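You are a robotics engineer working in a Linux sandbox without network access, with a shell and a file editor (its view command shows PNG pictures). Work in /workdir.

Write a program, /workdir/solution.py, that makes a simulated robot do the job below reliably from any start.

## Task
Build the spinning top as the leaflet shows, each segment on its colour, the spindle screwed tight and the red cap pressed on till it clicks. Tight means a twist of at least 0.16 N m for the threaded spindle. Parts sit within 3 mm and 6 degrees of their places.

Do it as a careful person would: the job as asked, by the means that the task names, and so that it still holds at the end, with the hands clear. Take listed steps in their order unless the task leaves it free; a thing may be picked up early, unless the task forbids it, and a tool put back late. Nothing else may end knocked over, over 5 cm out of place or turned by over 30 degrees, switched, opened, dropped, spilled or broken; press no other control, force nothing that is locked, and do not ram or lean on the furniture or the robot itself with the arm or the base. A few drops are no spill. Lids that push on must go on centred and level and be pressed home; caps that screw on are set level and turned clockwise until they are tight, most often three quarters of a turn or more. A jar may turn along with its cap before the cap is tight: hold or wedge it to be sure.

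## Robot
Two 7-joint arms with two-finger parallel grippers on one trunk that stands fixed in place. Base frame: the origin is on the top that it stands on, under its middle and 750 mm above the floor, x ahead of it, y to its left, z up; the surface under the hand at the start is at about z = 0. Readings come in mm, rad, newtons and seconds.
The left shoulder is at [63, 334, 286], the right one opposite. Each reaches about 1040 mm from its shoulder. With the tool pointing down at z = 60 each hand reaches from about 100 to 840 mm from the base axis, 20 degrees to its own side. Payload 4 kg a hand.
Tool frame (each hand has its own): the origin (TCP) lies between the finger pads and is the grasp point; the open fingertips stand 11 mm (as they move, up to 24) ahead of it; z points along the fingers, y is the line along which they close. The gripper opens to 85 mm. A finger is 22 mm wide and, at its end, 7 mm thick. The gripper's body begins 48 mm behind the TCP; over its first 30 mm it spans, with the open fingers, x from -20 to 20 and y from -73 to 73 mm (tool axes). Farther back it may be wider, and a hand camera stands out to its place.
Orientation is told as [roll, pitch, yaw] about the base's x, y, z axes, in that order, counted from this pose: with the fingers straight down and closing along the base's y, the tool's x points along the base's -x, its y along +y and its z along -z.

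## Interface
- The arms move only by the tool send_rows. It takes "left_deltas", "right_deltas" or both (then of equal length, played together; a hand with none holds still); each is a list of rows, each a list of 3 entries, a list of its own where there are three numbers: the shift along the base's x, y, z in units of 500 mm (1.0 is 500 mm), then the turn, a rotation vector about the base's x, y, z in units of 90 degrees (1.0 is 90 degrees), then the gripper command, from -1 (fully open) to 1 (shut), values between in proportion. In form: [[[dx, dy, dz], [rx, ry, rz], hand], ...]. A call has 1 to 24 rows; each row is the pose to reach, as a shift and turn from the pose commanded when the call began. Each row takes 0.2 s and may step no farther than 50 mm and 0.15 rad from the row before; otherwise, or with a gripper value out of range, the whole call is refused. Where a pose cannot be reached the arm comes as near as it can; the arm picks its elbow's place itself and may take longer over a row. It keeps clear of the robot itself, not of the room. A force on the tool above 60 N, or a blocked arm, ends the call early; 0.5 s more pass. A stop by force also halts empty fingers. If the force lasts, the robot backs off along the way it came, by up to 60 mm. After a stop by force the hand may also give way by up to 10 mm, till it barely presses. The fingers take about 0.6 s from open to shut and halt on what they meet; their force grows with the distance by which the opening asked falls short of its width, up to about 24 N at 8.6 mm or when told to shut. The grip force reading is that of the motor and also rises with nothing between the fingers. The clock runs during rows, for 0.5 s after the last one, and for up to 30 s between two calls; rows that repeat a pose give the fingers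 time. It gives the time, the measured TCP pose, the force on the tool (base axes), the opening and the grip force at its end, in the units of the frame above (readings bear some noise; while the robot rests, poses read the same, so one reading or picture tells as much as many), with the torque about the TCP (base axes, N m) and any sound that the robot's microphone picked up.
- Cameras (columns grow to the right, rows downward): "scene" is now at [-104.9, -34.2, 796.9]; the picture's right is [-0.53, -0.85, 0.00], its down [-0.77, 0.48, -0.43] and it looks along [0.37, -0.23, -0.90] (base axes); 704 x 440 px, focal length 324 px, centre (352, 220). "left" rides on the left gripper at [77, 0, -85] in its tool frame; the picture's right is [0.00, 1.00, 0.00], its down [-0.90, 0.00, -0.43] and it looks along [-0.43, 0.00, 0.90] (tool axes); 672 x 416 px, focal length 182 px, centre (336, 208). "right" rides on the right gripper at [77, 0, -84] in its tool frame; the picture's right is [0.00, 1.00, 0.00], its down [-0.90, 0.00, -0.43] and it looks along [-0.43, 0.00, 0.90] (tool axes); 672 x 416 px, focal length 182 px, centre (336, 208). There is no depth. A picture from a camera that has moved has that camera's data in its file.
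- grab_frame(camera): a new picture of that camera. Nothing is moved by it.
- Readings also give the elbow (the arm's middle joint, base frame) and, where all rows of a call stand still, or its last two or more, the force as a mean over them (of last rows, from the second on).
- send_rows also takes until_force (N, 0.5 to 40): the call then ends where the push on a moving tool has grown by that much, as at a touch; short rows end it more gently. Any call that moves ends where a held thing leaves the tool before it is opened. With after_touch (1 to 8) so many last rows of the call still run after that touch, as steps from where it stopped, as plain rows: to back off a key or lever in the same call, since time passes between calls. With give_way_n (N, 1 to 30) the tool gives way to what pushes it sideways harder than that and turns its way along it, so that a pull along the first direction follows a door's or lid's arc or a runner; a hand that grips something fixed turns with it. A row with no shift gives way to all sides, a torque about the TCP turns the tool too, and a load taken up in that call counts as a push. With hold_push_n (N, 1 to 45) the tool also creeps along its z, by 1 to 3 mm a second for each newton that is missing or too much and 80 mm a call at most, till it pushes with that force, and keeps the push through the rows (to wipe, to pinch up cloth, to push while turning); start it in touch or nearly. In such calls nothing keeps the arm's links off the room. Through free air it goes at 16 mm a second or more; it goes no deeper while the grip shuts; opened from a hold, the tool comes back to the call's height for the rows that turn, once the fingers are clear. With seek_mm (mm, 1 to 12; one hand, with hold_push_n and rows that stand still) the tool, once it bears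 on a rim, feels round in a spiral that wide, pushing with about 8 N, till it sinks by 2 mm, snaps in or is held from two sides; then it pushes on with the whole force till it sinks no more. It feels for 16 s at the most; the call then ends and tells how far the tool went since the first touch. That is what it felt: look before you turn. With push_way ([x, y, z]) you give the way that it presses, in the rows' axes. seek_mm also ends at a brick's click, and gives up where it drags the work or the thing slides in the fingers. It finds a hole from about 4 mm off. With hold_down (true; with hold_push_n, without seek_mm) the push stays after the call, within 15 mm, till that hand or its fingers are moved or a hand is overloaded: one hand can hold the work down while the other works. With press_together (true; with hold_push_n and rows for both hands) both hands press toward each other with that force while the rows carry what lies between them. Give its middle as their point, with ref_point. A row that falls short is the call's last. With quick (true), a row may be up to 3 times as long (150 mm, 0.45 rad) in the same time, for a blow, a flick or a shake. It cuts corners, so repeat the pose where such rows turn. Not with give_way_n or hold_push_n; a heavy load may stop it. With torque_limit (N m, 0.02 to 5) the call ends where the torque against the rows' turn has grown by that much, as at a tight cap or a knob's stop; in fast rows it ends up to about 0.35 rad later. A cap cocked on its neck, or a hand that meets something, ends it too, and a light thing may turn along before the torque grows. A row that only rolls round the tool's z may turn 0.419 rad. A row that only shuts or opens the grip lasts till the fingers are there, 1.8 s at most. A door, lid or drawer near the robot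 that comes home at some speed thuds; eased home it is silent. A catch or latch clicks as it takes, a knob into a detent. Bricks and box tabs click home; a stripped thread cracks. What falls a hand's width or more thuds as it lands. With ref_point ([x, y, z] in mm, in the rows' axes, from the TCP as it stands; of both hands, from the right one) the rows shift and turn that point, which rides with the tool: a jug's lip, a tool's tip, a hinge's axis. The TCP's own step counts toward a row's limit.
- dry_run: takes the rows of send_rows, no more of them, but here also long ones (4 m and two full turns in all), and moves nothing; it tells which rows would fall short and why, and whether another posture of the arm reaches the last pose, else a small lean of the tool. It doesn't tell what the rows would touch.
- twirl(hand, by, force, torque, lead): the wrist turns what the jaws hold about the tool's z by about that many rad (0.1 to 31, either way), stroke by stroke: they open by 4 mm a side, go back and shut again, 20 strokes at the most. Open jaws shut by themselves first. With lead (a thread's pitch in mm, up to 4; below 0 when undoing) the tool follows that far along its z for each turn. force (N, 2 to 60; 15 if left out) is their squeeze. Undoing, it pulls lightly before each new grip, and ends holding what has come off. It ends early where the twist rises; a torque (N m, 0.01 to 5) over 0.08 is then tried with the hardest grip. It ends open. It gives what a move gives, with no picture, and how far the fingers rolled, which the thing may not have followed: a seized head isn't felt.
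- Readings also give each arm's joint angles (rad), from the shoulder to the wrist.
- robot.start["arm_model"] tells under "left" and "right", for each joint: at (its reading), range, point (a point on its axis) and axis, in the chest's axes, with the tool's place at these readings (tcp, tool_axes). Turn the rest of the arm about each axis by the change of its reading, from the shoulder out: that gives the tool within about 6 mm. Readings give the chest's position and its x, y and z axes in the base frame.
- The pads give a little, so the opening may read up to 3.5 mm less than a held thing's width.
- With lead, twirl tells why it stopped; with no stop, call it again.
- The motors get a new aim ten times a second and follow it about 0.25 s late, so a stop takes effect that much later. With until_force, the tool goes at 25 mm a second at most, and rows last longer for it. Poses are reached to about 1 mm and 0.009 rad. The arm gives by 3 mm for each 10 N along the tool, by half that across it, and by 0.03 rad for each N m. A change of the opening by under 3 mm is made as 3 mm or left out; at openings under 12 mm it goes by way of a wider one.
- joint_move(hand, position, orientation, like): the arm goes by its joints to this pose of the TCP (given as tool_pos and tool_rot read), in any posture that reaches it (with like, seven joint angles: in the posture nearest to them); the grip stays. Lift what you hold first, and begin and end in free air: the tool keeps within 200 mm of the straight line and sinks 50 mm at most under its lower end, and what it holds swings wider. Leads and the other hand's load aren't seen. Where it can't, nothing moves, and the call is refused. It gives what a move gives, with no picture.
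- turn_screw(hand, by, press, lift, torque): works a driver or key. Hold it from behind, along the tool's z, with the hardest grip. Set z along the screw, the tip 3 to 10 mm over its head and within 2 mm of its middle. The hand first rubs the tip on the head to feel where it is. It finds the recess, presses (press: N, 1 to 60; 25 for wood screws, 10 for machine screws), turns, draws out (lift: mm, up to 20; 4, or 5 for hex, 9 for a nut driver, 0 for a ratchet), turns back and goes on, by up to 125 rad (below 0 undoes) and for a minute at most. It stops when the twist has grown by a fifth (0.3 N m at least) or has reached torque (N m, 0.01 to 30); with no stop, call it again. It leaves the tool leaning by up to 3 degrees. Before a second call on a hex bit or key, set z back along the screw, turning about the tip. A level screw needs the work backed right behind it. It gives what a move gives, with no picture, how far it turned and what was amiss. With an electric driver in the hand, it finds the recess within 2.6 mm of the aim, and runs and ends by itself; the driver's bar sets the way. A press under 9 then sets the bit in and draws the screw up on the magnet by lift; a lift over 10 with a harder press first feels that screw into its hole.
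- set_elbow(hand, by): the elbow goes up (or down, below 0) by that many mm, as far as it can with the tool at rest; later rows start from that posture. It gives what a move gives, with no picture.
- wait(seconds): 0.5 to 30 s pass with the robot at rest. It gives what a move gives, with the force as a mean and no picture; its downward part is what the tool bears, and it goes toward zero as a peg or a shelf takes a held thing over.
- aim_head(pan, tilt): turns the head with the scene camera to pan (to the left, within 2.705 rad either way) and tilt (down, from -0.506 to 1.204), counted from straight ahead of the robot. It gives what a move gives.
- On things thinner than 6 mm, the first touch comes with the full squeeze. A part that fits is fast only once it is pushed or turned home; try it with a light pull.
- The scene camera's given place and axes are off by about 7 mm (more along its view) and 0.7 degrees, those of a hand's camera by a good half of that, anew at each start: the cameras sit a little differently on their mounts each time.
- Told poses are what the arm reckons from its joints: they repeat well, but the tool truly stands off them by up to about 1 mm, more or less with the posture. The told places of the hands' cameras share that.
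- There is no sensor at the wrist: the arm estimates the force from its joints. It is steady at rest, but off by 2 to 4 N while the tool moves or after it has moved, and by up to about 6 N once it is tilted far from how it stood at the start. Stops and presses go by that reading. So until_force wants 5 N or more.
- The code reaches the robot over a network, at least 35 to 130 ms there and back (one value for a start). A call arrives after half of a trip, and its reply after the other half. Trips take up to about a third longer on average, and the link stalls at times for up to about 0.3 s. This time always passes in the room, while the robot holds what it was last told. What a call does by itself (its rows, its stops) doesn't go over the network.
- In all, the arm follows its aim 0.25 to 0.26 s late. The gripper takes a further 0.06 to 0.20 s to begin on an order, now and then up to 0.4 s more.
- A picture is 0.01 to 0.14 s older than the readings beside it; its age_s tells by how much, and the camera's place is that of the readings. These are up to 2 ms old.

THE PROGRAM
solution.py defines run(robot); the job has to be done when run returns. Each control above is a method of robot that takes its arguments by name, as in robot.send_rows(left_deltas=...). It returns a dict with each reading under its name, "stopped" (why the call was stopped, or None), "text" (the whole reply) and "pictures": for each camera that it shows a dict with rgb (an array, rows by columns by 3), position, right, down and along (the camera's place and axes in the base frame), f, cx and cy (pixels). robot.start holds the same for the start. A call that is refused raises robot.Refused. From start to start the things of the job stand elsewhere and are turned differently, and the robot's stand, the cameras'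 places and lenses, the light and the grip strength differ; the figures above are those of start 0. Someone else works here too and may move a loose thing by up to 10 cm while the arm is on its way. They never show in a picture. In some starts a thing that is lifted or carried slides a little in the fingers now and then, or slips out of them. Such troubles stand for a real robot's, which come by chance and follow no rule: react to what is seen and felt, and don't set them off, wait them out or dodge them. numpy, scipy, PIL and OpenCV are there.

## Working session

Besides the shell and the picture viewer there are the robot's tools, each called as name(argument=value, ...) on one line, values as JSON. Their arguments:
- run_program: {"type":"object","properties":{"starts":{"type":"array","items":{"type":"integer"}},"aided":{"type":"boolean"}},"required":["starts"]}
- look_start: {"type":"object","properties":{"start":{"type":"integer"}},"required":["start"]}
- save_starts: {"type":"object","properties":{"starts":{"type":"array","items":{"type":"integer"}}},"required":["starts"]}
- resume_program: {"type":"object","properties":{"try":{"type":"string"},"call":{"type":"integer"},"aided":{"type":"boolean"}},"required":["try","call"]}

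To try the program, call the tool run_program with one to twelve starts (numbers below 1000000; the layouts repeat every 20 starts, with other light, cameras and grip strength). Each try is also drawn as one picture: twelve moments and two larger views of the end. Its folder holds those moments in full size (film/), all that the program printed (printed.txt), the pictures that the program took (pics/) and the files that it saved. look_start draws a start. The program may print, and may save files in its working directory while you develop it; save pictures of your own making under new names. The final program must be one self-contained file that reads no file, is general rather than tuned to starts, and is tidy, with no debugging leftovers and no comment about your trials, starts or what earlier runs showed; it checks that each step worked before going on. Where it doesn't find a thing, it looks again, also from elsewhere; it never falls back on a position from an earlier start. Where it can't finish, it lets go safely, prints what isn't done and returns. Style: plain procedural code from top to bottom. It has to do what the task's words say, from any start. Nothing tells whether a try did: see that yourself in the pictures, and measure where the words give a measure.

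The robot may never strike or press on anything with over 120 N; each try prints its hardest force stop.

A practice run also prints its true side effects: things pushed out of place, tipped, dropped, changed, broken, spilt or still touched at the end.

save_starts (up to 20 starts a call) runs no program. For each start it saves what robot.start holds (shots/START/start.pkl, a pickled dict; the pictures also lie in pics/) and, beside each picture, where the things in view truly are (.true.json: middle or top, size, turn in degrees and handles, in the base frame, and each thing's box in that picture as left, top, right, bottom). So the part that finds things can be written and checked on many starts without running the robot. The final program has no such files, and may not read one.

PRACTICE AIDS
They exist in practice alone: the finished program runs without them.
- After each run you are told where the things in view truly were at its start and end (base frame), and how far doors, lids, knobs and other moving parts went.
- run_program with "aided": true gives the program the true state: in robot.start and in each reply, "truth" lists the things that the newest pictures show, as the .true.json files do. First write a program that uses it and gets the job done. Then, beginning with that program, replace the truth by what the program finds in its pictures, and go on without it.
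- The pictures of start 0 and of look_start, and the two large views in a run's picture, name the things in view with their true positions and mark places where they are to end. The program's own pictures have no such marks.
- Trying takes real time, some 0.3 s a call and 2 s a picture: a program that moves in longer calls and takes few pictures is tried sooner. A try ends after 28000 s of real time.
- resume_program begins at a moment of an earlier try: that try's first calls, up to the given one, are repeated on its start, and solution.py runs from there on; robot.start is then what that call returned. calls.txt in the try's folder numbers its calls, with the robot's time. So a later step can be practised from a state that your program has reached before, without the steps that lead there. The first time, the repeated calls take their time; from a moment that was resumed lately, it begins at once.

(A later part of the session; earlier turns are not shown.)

```bash
cd /workdir; cat src/c_plan.py; cat src/d_motion.py
```

```text
# ---------------------------------------------------------------- planning
# A pose is x, y, z, heading, pitch. The camera rides behind the heading, and with a pitch
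# above 0 the hand leans forward over its fingers, so that the camera is on its upper side.

UPPER_ARM, FOREARM, WRIST = 420.8, 314.3, 309.5
CAMERA_OFFSET = 77.0
HEADINGS = np.arange(24) * PI / 12


def pose_frame(pose):
    return frame(pose[:3], turn_z(pose[3]) @ turn_y(pose[4]) @ FINGERS_DOWN)


def pose_of(tool):
    heading = bearing(tool[:3, 1]) - PI / 2
    fingers = turn_z(-heading) @ tool[:3, 2]
    return np.r_[tool[:3, 3], heading, np.arctan2(-fingers[0], -fingers[2])]


def pose_now(hand):
    return pose_of(tool_frame(hand))


def raised(pose, by):
    return pose + (0, 0, by, 0, 0)


def shoulder(hand):
    return np.array([63.0, 334.0 * SIDE[hand], 286.0])


def station(hand, outward, radius, z):
    """A pose round the arm's own base, so far to its own side, with the camera facing the base."""
    around = SIDE[hand] * outward
    return np.r_[shoulder(hand)[:2] + radius * np.array([np.cos(around), np.sin(around)]), z, around + PI, 0.0]


def home(hand):
    """Where a hand waits: to its own side, as far as the wall allows."""
    room = job["mat"][3] - 170 - shoulder("left")[1] if hand == "left" else np.inf
    return station(hand, np.arcsin(np.clip(room / 290, -0.15, 0.7)), 290.0, 380.0)


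def other(hand):
    return HANDS[1 - HANDS.index(hand)]


def postures(hand, poses):
    """Joint angles that reach poses with the elbow up, and where elbow and wrist then are."""
    tools = np.array([pose_frame(pose) for pose in poses])
    wrist = tools[:, :3, 3] - WRIST * tools[:, :3, 2]
    span = wrist - shoulder(hand)
    length, around = np.linalg.norm(span, axis=1), bearing(span.T)
    bend = np.arccos(np.clip((length ** 2 - UPPER_ARM ** 2 - FOREARM ** 2) / (2 * UPPER_ARM * FOREARM), -1, 1))
    lean = np.arccos(span[:, 2] / length) - np.arctan2(FOREARM * np.sin(bend), UPPER_ARM + FOREARM * np.cos(bend))
    forearm = Rotation.from_euler("ZY", np.c_[around, lean + bend]).as_matrix()
    m = forearm.transpose(0, 2, 1) @ tools[:, :3, :3]
    angles = np.c_[-SIDE[hand] * around, lean, np.zeros(len(tools)), bend,
                   SIDE[hand] * np.arctan2(m[:, 1, 2], m[:, 0, 2]), np.arccos(np.clip(m[:, 2, 2], -1, 1)),
                   wrap(PI + SIDE[hand] * np.arctan2(m[:, 2, 1], -m[:, 2, 0]))]
    return angles, wrist - FOREARM * forearm[:, :, 2], wrist


def joint_room(angles):
    """How far the joints stay from their ends and from folding the wrist straight."""
    return np.min([2.8 - abs(angles[:, 0]), 2.5 - angles[:, 3], angles[:, 3] - 0.45, 2.2 - abs(angles[:, 4]),
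                   angles[:, 5] - 0.15, 1.92 - angles[:, 5], 2.8 - abs(angles[:, 6])], axis=0)


def hand_balls(opening):
    """The hand as balls (x, y, z, radius) in the tool frame; the pads come first."""
    half, tip = opening / 2, fingertip(opening)
    pads = np.c_[box((-11, 0, 11), (-half - 7, -half, half, half + 7), (tip, tip - 12, tip - 25)), np.zeros(36)]
    links = [(0, s * y, z, r) for s in (-1, 1) for y, z, r in (
        (half + 13, tip - 40, 15), (half + 22, tip - 54, 13), (45 + half / 2.1, -55, 14),
        (54 + half / 5, -80, 14), (20, -70, 25))]
    rest = [(0, 0, z, 46) for z in range(-95, -340, -35)]
    rest += [(80, -12, -97, 28), (80, 12, -97, 28), (50, 0, -120, 28), (55, -25, -175, 34), (55, 25, -175, 34)]
    return np.vstack([pads, links, rest])


def gap_to_cylinder(points, centre, radius, top):
    out = np.linalg.norm(points[..., :2] - centre[:2], axis=-1) - radius
    over = points[..., 2] - top
    return np.hypot(np.maximum(out, 0), np.maximum(over, 0)) + np.minimum(np.maximum(out, over), 0)


def footprint(name, place):
    """Upright cylinders (centre, radius, top) that hold a loose part."""
    if name in SEGMENTS:
        return [(apply(place, (0, y, 0)), r, 21) for y, r in ((-26, 16), (0, 24), (26, 16))]
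    if name == "spindle" and lean_of(place) > 1:
        return [(apply(place, (0, 0, z)), r, top) for z, r, top in ((7, 16, 28), (30, 12, 16), (54, 12, 12))]
    points = apply(place, np.vstack(SHAPE[name]))
    centre = middle_of(name, place)
    return [(centre, np.linalg.norm((points - centre)[:, :2], axis=1).max(), points[:, 2].max())]


def gap_to_room(points, skip=()):
    """Distance of points from the walls, the leaflet, the top on its stand and the loose parts."""
    _, front, right, left = job["mat"]
    gaps = [front - 20 - points[..., 0], left - 20 - points[..., 1],
            np.maximum(points[..., 1] - right, points[..., 2] - 220)]
    x, y, yaw = job["leaflet"]
    local = (points - (x, y, 0)) @ turn_z(yaw)
    slope = np.arctan2(LEAFLET_HEIGHT, LEAFLET_DEPTH)
    face = local[..., 2] * np.cos(slope) - (local[..., 0] + LEAFLET_DEPTH / 2) * np.sin(slope)
    gaps.append(np.max([face, abs(local[..., 1]) - LEAFLET_WIDTH / 2, local[..., 2] - LEAFLET_HEIGHT,
                        -local[..., 0] - LEAFLET_DEPTH / 2], axis=0) - 10)
    cylinders = [c for name, place in job["things"].items() if name not in skip for c in footprint(name, place)]
    gaps += [gap_to_cylinder(points, centre, radius + 4, top) for centre, radius, top in cylinders]
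    if "body" not in skip:
        body = job["body"]["scene"]
        local = (points - body[:3, 3]) @ body[:3, :3]
        gaps += [np.maximum(abs(local[..., :2]).max(-1) - 60, local[..., 2] - 13),
                 gap_to_cylinder(points, body[:3, 3], 58, 88), gap_to_cylinder(points, body[:3, 3], 15, job["top"])]
    return np.min(gaps, axis=0)


def gap_to_robot(points, capsules):
    return np.min([distance_to_line(points, a, b) - radius for a, b, radius in capsules], axis=0)


def clearance(hand, poses, opening, skip=(), load=None):
    """For each pose: the least gap round the hand and its load, and the arm's joint angles."""
    tools = np.array([pose_frame(pose) for pose in poses])
    balls = hand_balls(opening)
    if load is not None:
        balls = np.vstack([np.c_[load, np.zeros(len(load))], balls])
    points = np.einsum("nij,kj->nki", tools[:, :3, :3], balls[:, :3]) + tools[:, None, :3, 3]
    others = job["parked"][other(hand)] + MAST
    own = [(shoulder(hand) * (1, 1, 0), shoulder(hand), 52)]
    gaps = np.minimum(gap_to_room(points, skip), gap_to_robot(points, others + own))
    over_table = np.where(balls[:, 3] > 0, points[..., 2] - 4, np.where(points[..., 2] > -1.5, np.inf, -1))
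    gaps = (np.minimum(gaps, over_table) - balls[:, 3]).min(1)
    angles, elbow, wrist = postures(hand, poses)
    links = np.concatenate([np.linspace(elbow, wrist, 6, axis=1),
                            np.linspace(0.6 * elbow + 0.4 * shoulder(hand), elbow, 3, axis=1)], axis=1)
    return np.minimum(gaps, np.minimum(gap_to_robot(links, others) - 35, gap_to_room(links) - 60).min(1)), angles


def pose_costs(hand, poses, opening, skip=(), load=None):
    """How awkward each pose is; infinite where it cannot be taken."""
    gaps, angles = clearance(hand, poses, opening, skip, load)
    room = joint_room(angles)
    cost = 3 * np.clip(1 - gaps / 30, 0, 1) ** 2 + 2 * np.clip(1 - room / 0.35, 0, 1) ** 2 + 0.2 * angles[:, 4] ** 2
    return np.where((gaps > 0) & (room > 0), cost, np.inf)


def column_costs(hand, poses, opening, skip=(), load=None, heights=(0, 30, 70)):
    """The same for coming straight down into each pose."""
    return np.max([pose_costs(hand, raised(np.array(poses), by), opening, skip, load) for by in heights], axis=0)


def steps_between(a, b, pivot=None):
    """Poses in small steps from a to b: straight, or swinging round a pivot."""
    count = int(np.ceil(max(np.linalg.norm(b[:3] - a[:3]) / (30 if pivot is None else 24),
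                            np.linalg.norm(b[3:] - a[3:]) / 0.11, 1e-9)))
    poses = np.linspace(a, b, count + 1)[1:]
    if pivot is not None:
        spoke_a, spoke_b, share = (a[:2] - pivot[:2]), (b[:2] - pivot[:2]), np.arange(1, count + 1) / count
        angle = bearing(spoke_a) + share * (bearing(spoke_b) - bearing(spoke_a))
        radius = (1 - share) * np.linalg.norm(spoke_a) + share * np.linalg.norm(spoke_b)
        poses[:, :2] = pivot[:2] + radius[:, None] * np.c_[np.cos(angle), np.sin(angle)]
    return poses


def routes(hand, start, goal, opening, skip=(), load=None):
    """Clear ways from pose to pose (up, across, down), the lowest and shortest first."""
    ends, end_angles = clearance(hand, [start, goal], opening, skip, load)
    least_room = min(0.0, joint_room(end_angles).min()) - 0.02
    unwinds = SIDE[hand] * (end_angles[0, 6] - end_angles[1, 6] + end_angles[0, 0] - end_angles[1, 0])
    turn = wrap(goal[3] - start[3] - unwinds)
    turns = [unwinds + turn] + [unwinds + turn - np.sign(turn) * 2 * PI] * int(abs(turn) > 1)
    for wanted, height in [(14, z) for z in (0, 110, 160, 220, 290, 370)] + [(2, z) for z in (160, 220, 290)]:
        for turn in turns:
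            end = np.r_[goal[:3], start[3] + turn, goal[4]]
            a, b = (np.r_[pose[:2], max(pose[2], height), pose[3:]] for pose in (start, end))
            via = np.r_[320.0, 150.0 * SIDE[hand], max(a[2], b[2]), (a[3] + b[3]) / 2, 0]
            for across in ([steps_between(a, b)], [steps_between(a, b, shoulder(hand))],
                           [steps_between(a, via, shoulder(hand)), steps_between(via, b, shoulder(hand))]):
                path = np.vstack([steps_between(start, a)] + across + [steps_between(b, end)])
                gaps, angles = clearance(hand, path, opening, skip, load)
                if gaps.min() > min(wanted, ends.min() - 1) and joint_room(angles).min() > least_room and \
                        abs(np.diff(np.r_[end_angles[0, 6], angles[:, 6]])).max() < 1:
                    yield path


# How each part is held: the width between the pads, the height on its axis that they aim at,
# and the height that they stay above while it stands.
GRIP = {colour: (12.0, 15.0, 9.5) for colour in SEGMENTS}
GRIP.update(ballast=(18.0, 19.0, 10.0), lid=(24.6, 30.0, 23.0), spindle=(26.0, 9.0, 3.5),
            sleeve=(22.0, 27.0, 14.0), cap=(26.0, 9.0, 3.0))
GRIP_LYING = {"ballast": (43.8, 3.0, 7.0), "spindle": (9.2, 33.0, 2.0), "sleeve": (22.0, 19.0, 2.5), "cap": (26.0, 8.0, 2.5)}
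SPARE = 16.0
HOVER = 14.0


def grip_of(name, place):
    return (GRIP_LYING if lies(place) else GRIP)[name]


def grasp_pose(name, place, turn, pitch):
    """The pose that holds a part, with the heading turned so much from the part's own."""
    width, aim, floor = grip_of(name, place)
    heading = bearing(place[:3, 1]) - PI / 2 + turn
    fingers = turn_z(heading) @ turn_y(pitch) @ -UP
    point = apply(place, (0, 0, aim))
    floor += 0 if lies(place) else place[2, 3]
    depth = min((point[2] - floor - 11 * abs(np.sin(pitch))) / np.cos(pitch), 16.0)
    return np.r_[point + fingers * (depth - fingertip(width)), heading, pitch]


def load_points(name, held):
    """Points on a held part, in the tool frame."""
    return apply(held, np.vstack([piece[::3] if len(piece) > 12 else piece for piece in SHAPE[name]]))


def seat_frames(hand, name):
    """The frames that a part may have on the top, at height 0."""
    body = job["body"][hand]
    if name in SEGMENTS:
        return [body @ frame(axes=turn_z(SEGMENTS.index(name) * 2 * PI / 3)) @ frame((SEGMENT_SEAT, 0, 0))]
    return [body @ frame(axes=turn_z(turn)) for turn in (HEADINGS[::4] if name == "lid" else HEADINGS)]


# The height of each part's underside when it is home.
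SEAT_Z = dict({colour: 64.0 for colour in SEGMENTS}, ballast=55.0, lid=68.0, spindle=104.0, sleeve=120.0, cap=161.5)
STROKE = 2.65


def easy_seats(hand, name, held):
    """A part's seats that a hand holding it so can come down on, as (cost, frame), the easiest first."""
    seats = [frame(UP * SEAT_Z[name]) @ seat for seat in seat_frames(hand, name)]
    poses = np.array([pose_of(seat @ np.linalg.inv(held)) for seat in seats])
    rise = job["top"] + HOVER - SEAT_Z[name]
    costs = column_costs(hand, poses, GRIP[name][0] + SPARE, ("body", name), heights=(0, rise))
    costs = costs + 0.05 * abs(postures(hand, poses)[0][:, 6])
    if name == "spindle":
        swings = [pose_costs(hand, poses - (0, 0, 0, swing, 0), 45, ("body", name)) for swing in np.linspace(0, STROKE, 9)]
        costs = costs + np.minimum(swings, 6).max(0)
    return [(costs[i], seats[i]) for i in np.argsort(costs) if np.isfinite(costs[i])]


def ways_to_take(name, place):
    """Ways to take a part as (turn, pitch, pitch at which it is set down again or None to fit it at once).

    A lying part is stood up, one on its head is first laid on its side, and any may be just moved.
    """
    if not lies(place):
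        turns = HEADINGS[::4] if name == "lid" else HEADINGS
        exact = [side + d for side in (0, PI) for d in (0, -0.3, 0.3)] if name in SEGMENTS else turns
        return [(turn, 0.0, None) for turn in exact] + \
            [(turn, p, p) for turn in turns for p in np.radians((-30, -20, -10, 0, 10, 20, 30, 38))]
    lean = lean_of(place)
    swing = lean - PI / 2 if lean > 2.3 else min(lean, 1.75)
    turns = HEADINGS if not has_heading(name, place) else (0, PI) if name == "sleeve" else (0,)
    ways = [(turn, end + swing, end) for turn in turns for end in np.radians((-30, -35, -40, -45, -50))]
    ways += [(turn + PI, end - swing, end) for turn in turns for end in np.radians((50, 55, 60, 65, 70))]
    return ways + [(turn + side, p, p) for turn in turns for side in (0, PI) for p in np.radians(np.arange(-30, 61, 15))]


def grasp_options(name, place, onward=False):
    """Ways to take a part as (cost, hand, turn, pitch, release), the best first; onward leaves out mere moves."""
    ways = [(turn, pitch, release) for turn, pitch, release in ways_to_take(name, place) if not onward or release != pitch]
    poses = np.array([grasp_pose(name, place, turn, pitch) for turn, pitch, _ in ways])
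    options = []
    for hand in job["hands"]:
        costs = column_costs(hand, poses, grip_of(name, place)[0] + SPARE, (name,))
        costs += np.linalg.norm(poses[:, :2] - shoulder(hand)[:2], axis=1) / 800
        seat_cost = None
        for cost, pose, (turn, pitch, release) in zip(costs, poses, ways):
            if not np.isfinite(cost):
                continue
            if release is None:
                if seat_cost is None or name in SEGMENTS:
                    seats = easy_seats(hand, name, np.linalg.inv(pose_frame(pose)) @ place)
                    seat_cost = seats[0][0] if seats else np.inf
                cost += seat_cost + (abs(np.sin(turn)) * 2 if name in SEGMENTS else 0)
            elif release == pitch:
                cost += 5 + 3 * pitch ** 2
            if np.isfinite(cost):
                cost += sum(n == name and h == hand and abs(wrap(t - pose[3])) < 0.6 for n, h, t in job["failed"]) * 2
                options.append((cost, hand, turn, pitch, release))
    return sorted(options, key=lambda option: option[0])


def set_down(name, place):
    """How a part comes to rest that is let go of in this frame just over the table."""
    lean = min(RESTS[name], key=lambda rest: abs(rest - lean_of(place)))
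    yaw = bearing(place[:3, 2]) if lean else bearing(place[:3, 0])
    return resting(name, place[0, 3], place[1, 3], yaw, lean)


def on_table(name, held, pose):
    """The pose at the height at which a held part, or else the fingers, come down on the table."""
    tool = pose_frame(pose)
    part, pads = apply(tool @ held, np.vstack(SHAPE[name])), apply(tool, hand_balls(SPARE)[:36, :3])
    return raised(pose, -min(part[:, 2].min(), pads[:, 2].min() - 1.5))


def spare_places(hand, name, held, start, pitch, width):
    """Poses that set a held part down on free mat, where it is easy to take next; the best first."""
    xs, ys = np.arange(120.0, 600, 35), np.arange(-630.0, 640, 35)
    spots = np.stack(np.meshgrid(xs, ys, [15.0]), -1).reshape(-1, 3)
    size = np.linalg.norm(np.vstack(SHAPE[name])[:, :2], axis=1).max() + 12
    room = np.minimum(gap_to_room(spots, (name,)), gap_to_robot(spots, MAST) - 60) - size
    away = {side: np.linalg.norm((spots - shoulder(side))[:, :2], axis=1) for side in HANDS}
    costs = 2 * np.clip(1 - room / 70, 0, 1) ** 2 + np.linalg.norm(spots[:, :2] - start[:2], axis=1) / 300
    costs[(room < 12) | (away[hand] < 290) | (away[hand] > 700) | (away[other(hand)] < 200)] = np.inf
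    tool, load = pose_frame(np.r_[0, 0, 0, 0, pitch]), load_points(name, held)
    offset = np.r_[-middle_of(name, tool @ held)[:2], on_table(name, held, np.r_[0, 0, 0, 0, pitch])[2]]
    options = []
    for index in np.argsort(costs)[:np.isfinite(costs).sum()]:
        poses = np.array([np.r_[spots[index] * (1, 1, 0) + turn_z(h) @ offset, h, pitch] for h in HEADINGS])
        totals = costs[index] + column_costs(hand, poses, width + SPARE, (name,), load)
        sweep = np.linspace(raised(poses, 60) * (1, 1, 1, 1, 0), raised(poses, 60), 10).reshape(-1, 5)
        totals[joint_room(postures(hand, sweep)[0]).reshape(10, -1).min(0) < 0] = np.inf
        options += [(totals[i], poses[i]) for i in np.argsort(totals)[:8:4] if np.isfinite(totals[i])]
        if len(options) > 80:
            break
    ranked = []
    for cost, pose in sorted(options, key=lambda option: option[0])[:60]:
        if next(routes(hand, start, raised(pose, 40), width, (name,), load), None) is not None:
            nexts = grasp_options(name, set_down(name, pose_frame(pose) @ held), onward=True)
            ranked.append((cost + (nexts[0][0] if nexts else 20), pose))
        if sum(total < cost + 1.5 for total, _ in ranked) >= 3:
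            break
    return [pose for _, pose in sorted(ranked, key=lambda option: option[0])]


def grasp_plans(name, place):
    """The grasp options that the hand can come to and go on from, as (hand, turn, pitch, release)."""
    width, failed = grip_of(name, place)[0], set()
    for _, hand, turn, pitch, release in grasp_options(name, place):
        pose = grasp_pose(name, place, turn, pitch)
        if (hand, pitch, release) in failed or \
                next(routes(hand, pose_now(hand), raised(pose, 70), width + SPARE), None) is None:
            continue
        held = np.linalg.inv(pose_frame(pose)) @ place
        if release is None or spare_places(hand, name, held, raised(pose, 40), release, width):
            yield hand, turn, pitch, release
        else:
            failed.add((hand, pitch, release))

# ---------------------------------------------------------------- moving

class Setback(Exception):
    """A step did not work; the part is looked for and tried anew."""


def call(control, **arguments):
    job["reading"] = getattr(job["robot"], control)(**arguments)
    job["heard"] += str(job["reading"].get("heard", ""))
    extra = [(k, v) for k, v in job["reading"].items() if not k.startswith(("left_", "right_", "chest", "head", "stopped", "clock", "text", "pictures", "truth")) and "joints allow" not in k]  # DEV
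    if extra: log("    >", control, extra, job["reading"]["clock"])  # DEV
    return job["reading"]


def opening_of(hand):
    return job["reading"][hand + "_grip_width"]


def force_on(hand):
    return np.array(job["reading"][hand + "_force"])


def row(hand, shift=(0, 0, 0), turn=(0, 0, 0)):
    return [[float(v) / 500 for v in shift], [float(v) / (PI / 2) for v in turn], job["grip"][hand]]


def rows_to(hand, poses):
    """Rows through poses; their turns go on smoothly past half a circle."""
    tool, rows, last = tool_frame(hand), [], np.zeros(3)
    for goal in map(pose_frame, poses):
        turn = Rotation.from_matrix(goal[:3, :3] @ tool[:3, :3].T).as_rotvec()
        long_way = turn * (1 - 2 * PI / max(np.linalg.norm(turn), 1e-6))
        last = min(turn, long_way, key=lambda t: np.linalg.norm(t - last))
        rows.append(row(hand, goal[:3, 3] - tool[:3, 3], last))
    return rows


def send(hand, rows, **options):
    """Plays rows; True if they all ran. It is a setback if a held part leaves the fingers meanwhile."""
    rows = mishap(hand, rows, options)  # DEV
    stopped = call("send_rows", **{hand + "_deltas": rows}, **options)["stopped"]
    if job["holding"] and (opening_of(job["holding"][0]) < 4 or "left the tool" in str(stopped)):
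        job["dropped"], job["holding"] = job["holding"][1], None
        raise Setback("the %s slipped out of the fingers" % job["dropped"])
    return not stopped


def shift(hand, by, step=20.0, **options):
    """Moves the hand in a straight line; True if nothing stopped it."""
    count = int(np.ceil(np.linalg.norm(by) / step - 1e-9))
    for done in range(0, count, 24):
        rows = [row(hand, np.asarray(by, float) * (i + 1) / count) for i in range(min(24, count - done))]
        if not send(hand, rows, **options):
            return False
    return True


def lower(hand, z, step=2.0, force=6.0):
    """Goes straight down to a height, or until the hand meets something; True if it got there."""
    return shift(hand, -UP * max(0, round(tool_frame(hand)[2, 3] - z)), step, until_force=force)


def set_grip(hand, opening):
    job["grip"][hand] = float(np.clip(1 - 2 * opening / 85, -1, 1))
    send(hand, [row(hand)])


def trim(hand, pose):
    """Corrects the hand's pose in the whole millimetres and half degrees in which the arm aims."""
    for _ in range(3):
        tool, goal = tool_frame(hand), pose_frame(pose)
        off = goal[:3, 3] - tool[:3, 3]
        turn = Rotation.from_matrix(goal[:3, :3] @ tool[:3, :3].T).as_rotvec() / np.radians(0.5)
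        off, turn = np.round(off) * (abs(off) > 0.56), np.round(turn) * (abs(turn) > 0.65) * np.radians(0.5)
        if np.linalg.norm(off) > 40 or np.linalg.norm(turn) > 0.14:
            raise Setback("the arm is not where it was sent")
        if not (off.any() or turn.any()):
            return
        send(hand, [row(hand, off, turn)])


def near(hand, pose):
    """The pose with its heading counted from the hand's present one."""
    heading = pose_now(hand)[3]
    return np.r_[pose[:3], heading + wrap(pose[3] - heading), pose[4]]


def in_reach(hand, path):
    """Whether the robot itself says that it can follow a path."""
    picked = np.unique(np.linspace(0, len(path) - 1, 24).round().astype(int))
    try:
        verdict = job["robot"].dry_run(**{hand + "_deltas": rows_to(hand, path[picked])})["text"]
        if "short" in verdict: log("  dry", verdict[:200], path[0], path[-1], job["reading"][hand + "_joint angles"])  # DEV
        return "short" not in verdict
    except job["robot"].Refused:
        import traceback; log("  dry refused", traceback.format_exc()[-300:])  # DEV
        return False


def raise_elbow(hand):
    """Brings the elbow back up where it has sagged to one side."""
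    sag = postures(hand, [pose_now(hand)])[1][0, 2] - job["reading"][hand + "_elbow"][2]
    if sag > 14:
        call("set_elbow", hand=hand, by=float(sag + 5))


def follow(hand, path):
    for piece in np.array_split(np.vstack([path, path[-1]]), len(path) // 16 + 1):
        if not send(hand, rows_to(hand, piece)):
            raise Setback("the %s arm was stopped: %s" % (hand, job["reading"]["stopped"]))
        if np.linalg.norm(tool_frame(hand)[:3, 3] - piece[-1, :3]) > 8:
            raise Setback("the %s arm fell short" % hand)
        raise_elbow(hand)


def travel(hand, goal, skip=(), load=None, then=()):
    """Takes the hand to a pose by a clear way; then are poses that it must be able to go on to."""
    for path, _ in zip(routes(hand, pose_now(hand), goal, opening_of(hand), skip, load), range(5)):
        if in_reach(hand, np.vstack([path] + [np.tile(pose, (len(path) // 20 + 1, 1)) for pose in then])):
            job["away"].add(hand)
            follow(hand, path)
            return True
    log("  no travel", hand, pose_now(hand), goal, clearance(hand, [pose_now(hand), goal], opening_of(hand), skip, load)[0])  # DEV
    return False


def set_posture(hand, pose):
    """Goes by the joints to a pose high above the table, elbow up."""
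    tool = pose_frame(pose)
    angles = Rotation.from_matrix(tool[:3, :3] @ FINGERS_DOWN).as_euler("xyz")
    try:
        call("joint_move", hand=hand, position=pose[:3].tolist(), orientation=angles.tolist(),
             like=postures(hand, [pose])[0][0].tolist())
    except job["robot"].Refused:
        return False
    return True


def park(hand):
    """Takes an empty hand to its waiting place."""
    if hand not in job["away"]:
        return
    if not travel(hand, home(hand)):
        shift(hand, UP * max(0.0, home(hand)[2] - tool_frame(hand)[2, 3]), 30)
    angles = job["reading"][hand + "_joint angles"]
    if abs(angles[2]) > 0.45 or np.linalg.norm((pose_now(hand) - home(hand))[:3]) > 10:
        set_posture(hand, home(hand))
    job["away"].discard(hand)
    job["parked"][hand] = arm_capsules(hand)


def look(camera):
    reply = job["robot"].grab_frame(camera=camera)
    job["truth"] = reply.get("truth")  # DEV
    return view_of(reply["pictures"][camera], camera)
```

```bash
cd /workdir; cat src/e_job.py
```

```text
# ---------------------------------------------------------------- keeping track of the parts

def settle():
    """Gives each loose part the likeliest place at which it has been sighted."""
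    things = {}
    for _, name, place in sorted(job["sightings"], key=lambda sighting: -sighting[0]):
        middle = middle_of(name, place)
        taken = [np.linalg.norm((middle - middle_of(n, p))[:2]) < (58 if "lid" in (n, name) else 26)
                 for n, p in things.items()]
        wrong = [n == name and np.linalg.norm((middle - spot)[:2]) < 25 for n, spot in job["mistakes"]]
        if name in job["loose"] and name not in things and not any(taken + wrong):
            things[name] = place
    job["things"] = things


def notice(view, names=None):
    """Notes where a view shows the loose parts."""
    trust = 1.0 if view["camera"] == "scene" else 0.88
    for name in job["loose"] if names is None else names:
        job["sightings"] += [(trust * share, name, place) for share, place in find_part(view, name)]
    settle()


def record(name, place):
    """Notes a part's place as known, or with None as unknown."""
    job["sightings"] = [sighting for sighting in job["sightings"] if sighting[1] != name]
    if place is not None:
        job["sightings"].append((1.0, name, place))
        job["mistakes"] = [mistake for mistake in job["mistakes"] if mistake[0] != name]
    settle()


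def well_known(name):
    return any(share > 0.5 and place is job["things"].get(name) for share, _, place in job["sightings"])


def search(names):
    """Looks over the mat from more and more places until the parts have been sighted."""
    for outward in (0.0, -0.9, 1.3, -1.7, 0.6, 2.0):
        for hand in job["hands"]:
            if all(well_known(name) for name in names):
                break
            if travel(hand, station(hand, outward, 330.0, 270.0)):
                notice(look(hand))
                notice(look("scene"))
                park(hand)
    log("search", names, {n: p[:2, 3].round().tolist() for n, p in job["things"].items()})  # DEV


def find_fixtures():
    """Finds the mat, the leaflet and the body, and takes the hands out of the way."""
    first = view_of(job["reading"]["pictures"]["scene"], "scene")
    job["mat"] = find_mat(first)
    for hand in HANDS:
        shift(hand, UP * max(0.0, 380 - tool_frame(hand)[2, 3]), 40)
    for hand in sorted(HANDS, key=lambda h: -SIDE[h] * tool_frame(h)[1, 3]) * 2:
        if hand in job["away"] and set_posture(hand, home(hand)):
            job["away"].discard(hand)
    job["parked"] = {hand: arm_capsules(hand) for hand in HANDS}
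    views = [first]
    for pan in (0.0, -0.5, 0.5):
        call("aim_head", pan=pan, tilt=1.2)
        views.insert(0, look("scene"))
        job["mat"], leaflet = find_mat(views[0]), find_leaflet(views[0])
        if leaflet is not None:
            job["leaflet"] = leaflet
            body = find_body(views[0])
            if body is not None:
                job["body"] = {camera: body for camera in job["mount"]}
                return views
    raise Setback("the body or the leaflet is not to be seen")


def views_of_top(hand):
    """Views of the top from three sides."""
    poses = np.array([np.r_[job["body"][hand][:2, 3], job["top"] + 44, heading, 0.0] for heading in HEADINGS])
    angles, easy, views = postures(hand, poses)[0], np.flatnonzero(pose_costs(hand, poses, 85) < 4), []
    set_grip(hand, 85.0)
    for wrist in (-1.9, 0.0, 1.9) if len(easy) else ():
        if travel(hand, poses[easy[np.argmin(abs(angles[easy, 6] - wrist))]]):
            views.append(look(hand))
    park(hand)
    return views


def calibrate(hand):
    """Looks at the body from three sides, which gives its place and the hand camera's error."""
    views = views_of_top(hand)
    starts = [find_body(view) for view in views]
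    starts = [start for start in starts if start is not None]
    if len(views) < 2 or not starts:
        return None
    mount, body, quality = fit_mount(views, starts[len(starts) // 2])
    log("calibrated", hand, mount[:3].round(2), np.degrees(mount[3:]).round(2), body[:3, 3].round(2), round(np.degrees(bearing(body[:3, 0])), 2), round(quality, 2), job["reading"]["clock"])  # DEV
    if quality < 0.6:
        return None
    job["mount"][hand], job["body"][hand] = mount, body
    return [mounted(view, mount) for view in views]


def survey():
    """Finds everything on the table and calibrates the cameras on the body."""
    scene_views, hand_views = find_fixtures(), []
    for hand in HANDS:
        views = calibrate(hand) or calibrate(hand)
        if views:
            job["hands"].append(hand)
            hand_views += views
    if not job["hands"]:
        raise Setback("the body could not be measured")
    off = (job["body"][job["hands"][0]] - job["body"]["scene"])[:3, 3] * (1, 1, 0)
    job["mount"]["scene"] = np.r_[off @ scene_views[0]["told"][:3, :3], 0, 0, 0]
    job["body"]["scene"] = job["body"][job["hands"][0]]
    job["leaflet"][:2] += off[:2]
    job["mat"] += np.repeat(off[:2], 2)
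    for view in scene_views:
        notice(mounted(view, job["mount"]["scene"]))
    for view in hand_views:
        notice(view)
    search(ORDER)


# ---------------------------------------------------------------- taking a part

def table_spread(name, place):
    """How far off a resting part may be, in shift and turn."""
    return 4, 4, 0, 0, 0, 0.15 * has_heading(name, place)


def measure(view, name):
    """A resting part's frame from a close view; None if it is not near where it was thought."""
    expected = job["things"][name]
    starts = [place for _, place in find_part(view, name, middle_of(name, expected), 135.0)[:4]]
    if name in ("ballast", "cap"):
        starts = [rest for place in starts[:2] for rest in every_rest(name, place)]
    starts.append(expected)
    if name == "lid":
        starts = [place @ frame(axes=turn_z(k * PI / 9)) for place in starts for k in range(3)]
    fits = [fit_part([view], name, place, table_spread(name, place)) for place in starts]
    habit = 0.05 if name in job["fallen"] else 0.25
    fits = [(quality + 0.12 * shows_hole(name, place) + habit * (abs(lean_of(place) - lean_of(expected)) < 0.2), place)
            for place, quality in fits if quality > 0.45]
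    log("  measure", name, [(p[:3, 3].round(2).tolist(), int(round(np.degrees(bearing(p[:3, 1])) - 90)), int(round(np.degrees(lean_of(p)))), float(round(q, 2))) for q, p in sorted(fits, key=lambda f: -f[0])[:2]], job["reading"]["clock"], true_place(name, middle_of(name, expected)))  # DEV
    _, place = max(fits, key=lambda f: f[0], default=(0.0, None))
    keep("measure", view, name, place if fits else expected)  # DEV
    if place is None:
        return None
    if name == "lid" or not has_heading(name, place):
        step = PI / 3 if name == "lid" else 1e-3
        turn = wrap(bearing(expected[:3, 1]) - bearing(place[:3, 1]))
        place = frame(place[:3, 3], turn_z(np.round(turn / step) * step) @ place[:3, :3])
    record(name, place)
    return place


def come_over(name):
    """Brings an open hand just over a part, and returns the plan for taking it."""
    for _ in range(6):
        place = job["things"][name]
        for hand, turn, pitch, release in grasp_plans(name, place):
            pose = grasp_pose(name, place, turn, pitch)
            park(other(hand))
            set_grip(hand, grip_of(name, place)[0] + SPARE)
            if travel(hand, raised(pose, 70), then=[pose]):
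                break
        else:
            raise Setback("no way to the %s was found" % name)
        log("plan", name, hand, round(np.degrees(turn)), round(np.degrees(pitch)), "fit" if release is None else round(np.degrees(release)), pose.round(2).tolist())  # DEV
        job["attempt"] = (name, hand, pose[3])
        view = look(hand)
        seen = measure(view, name)
        if seen is None:
            if not any(share >= 1 and n == name for share, n, _ in job["sightings"]):
                job["mistakes"].append((name, middle_of(name, place)))
            record(name, None)
            notice(view)
            raise Setback("the %s is not where it was seen" % name)
        notice(view, [n for n in job["loose"] if n != name])
        pose = grasp_pose(name, seen, turn, pitch)
        turned = abs(lean_of(place) - lean_of(seen)) > 0.2 or abs(wrap(pose[3] - pose_now(hand)[3])) > 0.7
        if turned or has_moved(name, place, seen, 35) or np.isinf(column_costs(hand, [pose], opening_of(hand), (name,))):
            continue
        top = apply(seen, np.vstack(SHAPE[name]))[:, 2].max()
        tips = apply(pose_frame(pose), hand_balls(opening_of(hand))[:36, :3])[:, 2].min()
        follow(hand, steps_between(pose_now(hand), near(hand, raised(pose, np.ceil(top + 5 - tips)))))
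        closer = look(hand)
        again, quality = fit_part([closer], name, seen, table_spread(name, seen), (3, 2, 1.5, 1.5))
        keep("measure", closer, name, again)  # DEV
        log("  closer", (again - seen)[:2, 3], round(quality, 2), true_place(name, middle_of(name, seen)))  # DEV
        if quality > 0.42 and np.linalg.norm((again - seen)[:2, 3]) < 2.5:
            record(name, fit_part([view, closer], name, seen, table_spread(name, seen), (2, 1.5, 1.5))[0])
            return hand, turn, pitch, release
        job["failed"].append(job["attempt"])
        shift(hand, UP * 40)
    raise Setback("the %s does not stay in its place" % name)


def take(name):
    """Grips a part and lifts it; returns the hand, the part's frame in it, and the pitch for setting it down."""
    hand, turn, pitch, release = come_over(name)
    place = job["things"][name]
    pose, width = grasp_pose(name, place, turn, pitch), grip_of(name, place)[0]
    trim(hand, np.r_[pose[:2], tool_frame(hand)[2, 3], pose[3:]])
    if not any(lower(hand, pose[2], 4.0, 8.0) for _ in range(2)):
        raise Setback("the fingers met something over the %s" % name)
    trim(hand, pose)
    set_grip(hand, 0.0)
    log("  gripped", opening_of(hand), job["reading"][hand + "_gripper_force"], force_on(hand))  # DEV
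    if not -4.0 < opening_of(hand) - width < 2.5:
        raise Setback("the %s is not in the grip" % name)
    view = look(hand)
    held = np.linalg.inv(view["tool"]) @ place
    held[1, 3] = 0.0
    seen, quality = fit_held(view, name, held, UP, np.zeros(4), (0.3, 2, 0, 0), (3, 2, 1.5, 1.5))
    held[1, 3] = seen[1, 3] * (quality > 0.4) * (0.5 if name in ("lid", "yellow") else 1.0)
    keep("grip", view, name, view["tool"] @ held)  # DEV
    log("  held", held[:3, 3].round(2), round(quality, 2), true_in_hand(view, name, held))  # DEV
    job["holding"] = (hand, name, held)
    shift(hand, UP * 30)
    return hand, held, release


def check_hold(hand, name, held):
    """The frame of the part in the hand as the camera shows it now, for it may have slid."""
    view = look(hand)
    keep("hold", view, name, view["tool"] @ held)  # DEV
    slid = find_slide(view, name, held)
    log("  hold", opening_of(hand), job["slide log"], job["reading"]["clock"], true_in_hand(view, name, held), "SLID" * (slid is not held))  # DEV
    job["holding"] = (hand, name, slid)
    return slid


def let_go(hand):
    job["holding"] = None
    set_grip(hand, opening_of(hand) + SPARE)


def put_aside(hand, name, held, pitch):
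    """Sets a held part down on a free spot."""
    load = load_points(name, held)
    for pose in spare_places(hand, name, held, pose_now(hand), pitch, opening_of(hand)):
        if travel(hand, raised(pose, 25), (name,), load, then=[pose]):
            break
    else:
        raise Setback("there is no free spot for the %s" % name)
    log("  aside", pose.round(2))  # DEV
    held = check_hold(hand, name, held)
    pose = on_table(name, held, pose)
    trim(hand, raised(pose, 8))
    lower(hand, pose[2] - 2, 1.0, 5.0)
    log("  down", (pose_now(hand) - pose)[:3].round(2), force_on(hand), bool(job["reading"]["stopped"]))  # DEV
    record(name, set_down(name, tool_frame(hand) @ held))
    let_go(hand)
    follow(hand, steps_between(pose_now(hand), pose_now(hand) - np.r_[30 * tool_frame(hand)[:3, 2], 0, 0]))
    shift(hand, UP * 60)


# ---------------------------------------------------------------- fitting a part

# Where the spindle meets its thread and the cap its catch.
LANDING_Z = {"spindle": 111.3, "cap": 163.5}
THREAD_PITCH = 1.25
TWIST = 0.25


def underside(hand, held):
    return (tool_frame(hand) @ held)[2, 3]


def bring_over(hand, name, held):
    """Carries a held part to just over its seat, and returns that seat."""
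    rise = job["top"] + HOVER - SEAT_Z[name]
    for _, seat in easy_seats(hand, name, held)[:8]:
        pose = pose_of(seat @ np.linalg.inv(held))
        if travel(hand, raised(pose, rise), (name,), load_points(name, held), then=[pose]):
            return seat
    raise Setback("no way to the top was found for the %s" % name)


def aim_at(hand, name, held, seat):
    """Lines a held part up just over the post, or a segment just over the rim."""
    pose = pose_of(seat @ np.linalg.inv(held))
    follow(hand, steps_between(pose_now(hand), near(hand, np.r_[pose[:2], pose_now(hand)[2], pose[3:]])))
    pose = raised(pose, 20 if name in SEGMENTS else round(job["top"] + 8 - SEAT_Z[name]))
    if lower(hand, pose[2], 5.0, 8.0) or lower(hand, pose[2], 5.0, 8.0):
        trim(hand, pose)


def slide_down(hand, name, gripped, seat):
    """Lowers a held part into its seat. Where it stops early, it feels for the post or aims a little differently."""
    z, held = LANDING_Z.get(name, SEAT_Z[name]), gripped
    for outward in (0.0, -1.0, 1.0):
        held = check_hold(hand, name, held)
        aim_at(hand, name, held, seat @ frame((outward * (name in SEGMENTS), 0, 0)))
        log("  over", (tool_frame(hand) @ held - seat)[:3, 3], job["reading"]["clock"])  # DEV
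        for feel in (False, False) + (True, False) * (name not in SEGMENTS):
            if feel:
                send(hand, [row(hand)] * 2, hold_push_n=8.0, seek_mm=3.0)
                log("  seek", job["reading"]["stopped"])  # DEV
            else:
                lower(hand, tool_frame(hand)[2, 3] - underside(hand, held) + z - 3, 3.0, 7.0)
            log("  down", (tool_frame(hand) @ held)[:3, 3], force_on(hand), job["reading"]["stopped"] and job["reading"]["stopped"][25:70], opening_of(hand), job["reading"]["clock"])  # DEV
            if underside(hand, held) < z + (1.5 if held is gripped else 2.5):
                return
        shift(hand, UP * round(job["top"] + HOVER - underside(hand, held)))
    raise Setback("the %s does not go down into its seat" % name)


def screw_tight(hand, seat):
    """Turns the spindle clockwise until the twist has twice risen to the mark."""
    heading, rolled, stops = pose_now(hand)[3], 0.0, 0
    tight = np.r_[grasp_pose("spindle", seat, 0, 0)[:3], heading, 0]
    log("  start", pose_now(hand), job["reading"][hand + "_joint angles"])  # DEV
    for _ in range(9):
        reading = call("twirl", hand=hand, by=31.0, force=20.0, torque=TWIST, lead=THREAD_PITCH)
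        job["grip"][hand] = 1 - 2 * opening_of(hand) / 85
        rolled += reading["fingers rolled"]
        left = LANDING_Z["spindle"] - SEAT_Z["spindle"] - rolled * THREAD_PITCH / (2 * PI)
        stops += "torque asked" in str(reading["stopped"]) and left < 1.5
        look(hand)  # DEV
        log("  twirl", reading["stopped"], round(rolled, 1), pose_now(hand), reading[hand + "_joint angles"], [(t["yaw"], t["centre"][2]) for t in job["truth"] or () if "spindle" in t["name"] or "body" in t["name"]])  # DEV
        if stops == 2:
            return
        now, start = pose_now(hand), raised(tight, max(left, 0.0) + 1)
        follow(hand, steps_between(now, np.r_[start[:3], now[3] + wrap(heading - now[3] - 1.3) + 1.3, 0]))
        trim(hand, start)
    raise Setback("the spindle does not come tight")


def press_home(hand):
    """Presses the cap down until it clicks: first in the grip, then with the fingertips."""
    pose = pose_now(hand)
    lower(hand, pose[2] - 6, 1.0, 13.0)
    log("  press", pose_now(hand) - pose, force_on(hand), job["heard"])  # DEV
    let_go(hand)
    for push in (20.0, 35.0):
        if "snap" in job["heard"]:
            return
        on_top = SEAT_Z["cap"] + np.vstack(SHAPE["cap"])[:, 2].max() + fingertip(0)
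        shift(hand, UP * (on_top + 12 - tool_frame(hand)[2, 3]))
        set_grip(hand, 0.0)
        trim(hand, np.r_[job["body"][hand][:2, 3], on_top + 8, pose[3:]])
        lower(hand, on_top - 0.35 * push - 2, 1.0, push)
        log("  tips", pose_now(hand)[2] - on_top, force_on(hand), job["heard"])  # DEV
    if "snap" not in job["heard"]:
        raise Setback("the cap does not click")


def fit_on(hand, name, held):
    """Carries a held part to the top and puts it in its seat."""
    seat = bring_over(hand, name, held)
    job["heard"] = ""
    slide_down(hand, name, held, seat)
    if name == "spindle":
        job["holding"] = None
        screw_tight(hand, seat)
    elif name == "cap":
        press_home(hand)
    else:
        let_go(hand)
    shift(hand, UP * (job["top"] + 30 - tool_frame(hand)[2, 3] + 24).clip(45, 200))
    job["loose"].remove(name)
    job["top"] = max(job["top"], SEAT_Z[name] + np.vstack(SHAPE[name])[:, 2].max())
    settle()
    view = look(hand)  # DEV
    keep("after", view, name, seat)  # DEV
    p, q = fit_part([view], name, seat, (1, 1, 0, 0, 0, 0.02 * (name in SEGMENTS + ("lid",))))  # DEV
    log("  after", (p - seat)[:3, 3], round(q, 2), true_place(name, middle_of(name, seat)))  # DEV
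    shift(hand, UP * max(0, job["top"] + 45 - tool_frame(hand)[2, 3]))


def mount_part(name):
    """Finds a part, takes it, by way of the table if need be, and fits it."""
    job["sightings"] = [(min(share, 0.55), n, place) for share, n, place in job["sightings"]]
    notice(look("scene"))
    if not well_known(name):
        search([name])
    if name not in job["things"]:
        job["mistakes"] = []
        raise Setback("the %s is not to be seen" % name)
    for _ in range(5):
        hand, held, release = take(name)
        if release is None:
            fit_on(hand, name, held)
            park(hand)
            return
        put_aside(hand, name, held, release)
    raise Setback("the %s could not be taken the right way" % name)


def withdraw():
    """After a setback: sets down what is held, and takes the hands away."""
    job["failed"] += [job.pop("attempt")] if "attempt" in job else []
    if job["holding"]:
        hand, name, held = job["holding"]
        shift(hand, UP * max(20.0, job["top"] + HOVER - underside(hand, held)))
        put_aside(hand, name, held, pose_now(hand)[4])
    if "dropped" in job:
        name = job.pop("dropped")
        job["fallen"].add(name)
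        record(name, None)
        log("  lost", name, [pose_now(h) for h in job["away"]], job["reading"]["clock"])  # DEV
    for hand in list(job["away"]):
        if job["grip"][hand] > 0.99:
            set_grip(hand, opening_of(hand) + SPARE)
        shift(hand, UP * max(0.0, 130 - tool_frame(hand)[2, 3]))
        park(hand)
    look("scene"); log("  rests", [(t["name"][-8:], t["centre"], t["yaw"], t["tilt"]) for t in job["truth"] or () if any(("segment" if n in SEGMENTS else n) in t["name"] for n in job["loose"][:1])])  # DEV
    t = true_thing(job["loose"][0], job["body"]["scene"][:3, 3] + (0, 0, 400)) if job["loose"] else None  # DEV
    if DROP_RATE and job["loose"][0] in job["fallen"] and (t is None or t["centre"][2] > 36):  # DEV
        hand = "left" if job["body"]["scene"][1, 3] < 0 else "right"  # DEV
        for view in views_of_top(hand): keep("ontop", view, job["loose"][0], job["body"][hand])  # DEV


def begin(robot):
    job.clear()
    job.update({"robot": robot, "reading": robot.start, "arm model": robot.start["arm_model"], "heard": "",
                "mount": {camera: np.zeros(6) for camera in HANDS + ("scene",)}, "body": {}, "top": POST_Z,
                "hands": [], "away": set(HANDS), "grip": dict.fromkeys(HANDS, -1.0), "holding": None,
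                "loose": list(ORDER), "things": {}, "sightings": [], "mistakes": [], "fallen": set(), "failed": []})
    job["tool in camera"] = {hand: np.linalg.inv(told_frame(robot.start["pictures"][hand])) @ tool_frame(hand)
                             for hand in HANDS}


DROP_RATE = 0.0  # DEV
def mishap(hand, rows, options):  # DEV
    if not (DROP_RATE and job["holding"]) or "hold_push_n" in options or job["holding"][1] in job.setdefault("hooked", set()): return rows  # DEV
    dice = job.setdefault("dice", np.random.default_rng(int(abs(job["robot"].start["pictures"]["scene"]["position"][0]) * 100) + DROP_SEED))  # DEV
    steps = np.linalg.norm(np.diff([[0, 0, 0]] + [r[0] for r in rows], axis=0), axis=1) * 500  # DEV
    hits = np.flatnonzero(dice.random(len(rows)) < DROP_RATE * steps / 100)  # DEV
    if not len(hits): return rows  # DEV
    job["hooked"].add(job["holding"][1]); wide = 1 - 2 * (opening_of(hand) + 8) / 85  # DEV
    rows = [[r[0], r[1], r[2] if i < hits[0] else wide] for i, r in enumerate((rows + rows[-1:] * 2)[:min(hits[0] + 3, 24)])]  # DEV
    call("send_rows", **{hand + "_deltas": rows}); log("  HOOK", job["holding"][1], (pose_now(hand)[:3] - job["body"][hand][:3, 3]).round())  # DEV
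    return [row(hand)]  # DEV
DROP_SEED = 0  # DEV


def log(*words):  # DEV
    with open("log.txt", "a") as file: print(*words, file=file)  # DEV


def true_thing(name, near):  # DEV
    things = [t for t in job.get("truth") or () if ("segment" if name in SEGMENTS else name) in t["name"]]  # DEV
    return min(things, key=lambda t: np.linalg.norm(t["centre"] - near), default=None)  # DEV


def true_place(name, near):  # DEV
    t = true_thing(name, near)  # DEV
    return ("TRUE", t["centre"], t["yaw"], t["tilt"]) if t else ""  # DEV


def true_in_hand(view, name, held):  # DEV
    points = np.vstack(SHAPE[name]); middle = apply(view["tool"] @ held, (points.min(0) + points.max(0)) / 2)  # DEV
    t = true_thing(name, middle)  # DEV
    return ("TRUE", ((t["centre"] - middle) @ view["tool"][:3, :3]).round(1).tolist(), t["tilt"], round(float(np.degrees(wrap(np.radians(t["yaw"]) - bearing((view["tool"] @ held)[:3, 0])))), 1)) if t else ""  # DEV


def keep(tag, view, name, place):  # DEV
    import pickle  # DEV
    job["kept"] = job.get("kept", 0) + 1  # DEV
    pickle.dump(({k: (v.astype(np.uint8) if k == "rgb" else v) for k, v in view.items() if k not in ("colours", "hidden", "screen")}, name, place, {k: v for k, v in job.items() if k in ("body", "mat", "leaflet", "top", "truth")}), open("k%02d_%s_%s.pkl" % (job["kept"], name, tag), "wb"))  # DEV


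def run(robot):
    begin(robot)
    np.set_printoptions(precision=2, suppress=True, linewidth=200)  # DEV
    survey()
    for name in ORDER:
        for _ in range(5):
            try:
                mount_part(name)
                break
            except Setback as setback:
                print("Trying again:", setback)
                log("SETBACK", setback, job["reading"]["clock"])  # DEV
                for _ in range(3):
                    try:
                        withdraw()
                        break
                    except Setback as setback:
                        log("SETBACK in withdraw", setback, job["reading"]["clock"])  # DEV
        else:
            break
    print("left to do:", job["loose"])
```

```bash
cd /workdir; cat dev/t_rest.py; cat dev/build.sh; cat dev/ed.py; cat dev/lg.sh; cat dev/kept.py; ls dev runs
```

```text
exec(open('/workdir/dev/t_hold.py').read().split("if __name__")[0])
exec(open('/workdir/src/e_job.py').read())
def keep(*a): pass
L=[]
def log(*a): L.append(a)
def record(*a): pass
ims=[]
for r in sys.argv[1].split(','):
  for f in sorted(glob.glob(f'runs/{r}/k*_{sys.argv[2]}_measure.pkl')):
    v,n,p,b=pickle.load(open(f,'rb')); refresh(v); job.clear(); job.update(b); job.update(things={n:p},fallen={n},reading={'clock':0})
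    t=true_thing(n,middle_of(n,p))
    pl=measure(v,n)
    if t is None: continue
    got=None if pl is None else round(np.degrees(lean_of(pl)))
    if len(sys.argv)>3 or got is None or abs(got-t['tilt'])>15: print(f[5:-12],t['tilt'],got,[x[2:] for x in L[-1][2]],None if pl is None else (middle_of(n,pl)-t['centre']).round(1))
#!/bin/bash
# dev/build.sh [final]
cd /workdir
for f in a_geometry b_vision c_plan d_motion e_job; do cat src/$f.py; [ $f != e_job ] && echo; done > tmp/all.py
if [ "$1" = final ]; then grep -v '# DEV$' tmp/all.py | cat -s | python3 -c "
import sys,re
s=sys.stdin.read()
s=re.sub(r'\n\n(def |class |# ---)',r'\n\n\n\1',s); s=re.sub(r'(# ---[^\n]*\n(?:#[^\n]*\n)*)\n\n',r'\1\n',s)
sys.stdout.write(s)" > solution.py; else cp tmp/all.py solution.py; fi
python3 -c "import ast;ast.parse(open('/workdir/solution.py').read())" && wc -l solution.py
def sub(p,a,b,cnt=1):
    p='/workdir/src/'+{'G':'a_geometry','V':'b_vision','P':'c_plan','M':'d_motion','J':'e_job'}[p]+'.py'
    s=open(p).read()
    assert a in s,(p,a)
    open(p,'w').write(s.replace(a,b,cnt))
def between(p,a,b,new):
    p='/workdir/src/'+{'G':'a_geometry','V':'b_vision','P':'c_plan','M':'d_motion','J':'e_job'}[p]+'.py'
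    s=open(p).read(); i=s.index(a); j=s.index(b,i) if b else len(s)
    open(p,'w').write(s[:i]+new+s[j:])
#!/bin/bash
# lg.sh run pattern [grep opts]
r=$1; p=$2; shift 2
grep -v "^    >" /workdir/runs/$r/log.txt | sed -e 's/np.float64//g' -e "s/'TRUE', /T/g" -e 's/  */ /g' -e 's/\[ /[/g' | grep -E "$@" -- "$p" | cut -c1-170
exec(open('/workdir/dev/lib.py').read())
# kept.py <run glob e.g. 010_start12> <regex> half size
run=sys.argv[1]; pat=sys.argv[2] if len(sys.argv)>2 else ''; half=int(sys.argv[3]) if len(sys.argv)>3 else 75; size=int(sys.argv[4]) if len(sys.argv)>4 else 300
import re
ims=[]
for r in run.split(','):
  for f in sorted(glob.glob(f'runs/{r}/k*.pkl')):
    if not re.search(pat,f.split('/')[-1]): continue
    v,n,p,b=pickle.load(open(f,'rb')); v['rgb']=v['rgb'].astype(np.float32)
    if 'after' in f and p[2,3]<1: p=frame(UP*SEAT_Z[n])@p
    im=draw(v,part_features(n,p),middle_of(n,p),half,size); cv2.putText(im,f.split('/')[-2][2:]+' '+f.split('/')[-1][:-4],(4,14),0,.4,(255,255,0)); ims.append(im)
print(len(ims))
sheet(ims[:40],'tmp/a.png',max(1,1400//size))
dev:
base.py
build.sh
colstat.py
ed.py
ex1.py
ex2.py
ex3.py
ex4.py
fit0.py
fitbody.py
fitparts.py
full.py
kept.py
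kin.py
lg.sh
lib.py
meas.py
ortho.py
t_bias.py
t_bias2.py
t_coarse.py
t_fit.py
t_hold.py
t_hold2.py
t_lid.py
t_measure.py
t_plan.py
t_rest.py
t_seg.py
t_seg2.py
t_seg3.py
vw.py

runs:
002_start2
003_start2
004_start2
005_start2
006_start2
007_start18
008_start18
009_start11
009_start18
010_start11
010_start12
010_start14
010_start2
011_start11
012_start11
013_start11
014_start11
015_start11
016_start0
016_start1
016_start2
016_start3
016_start4
016_start5
016_start6
016_start7
017_start11
017_start2
017_start8
017_start9
```

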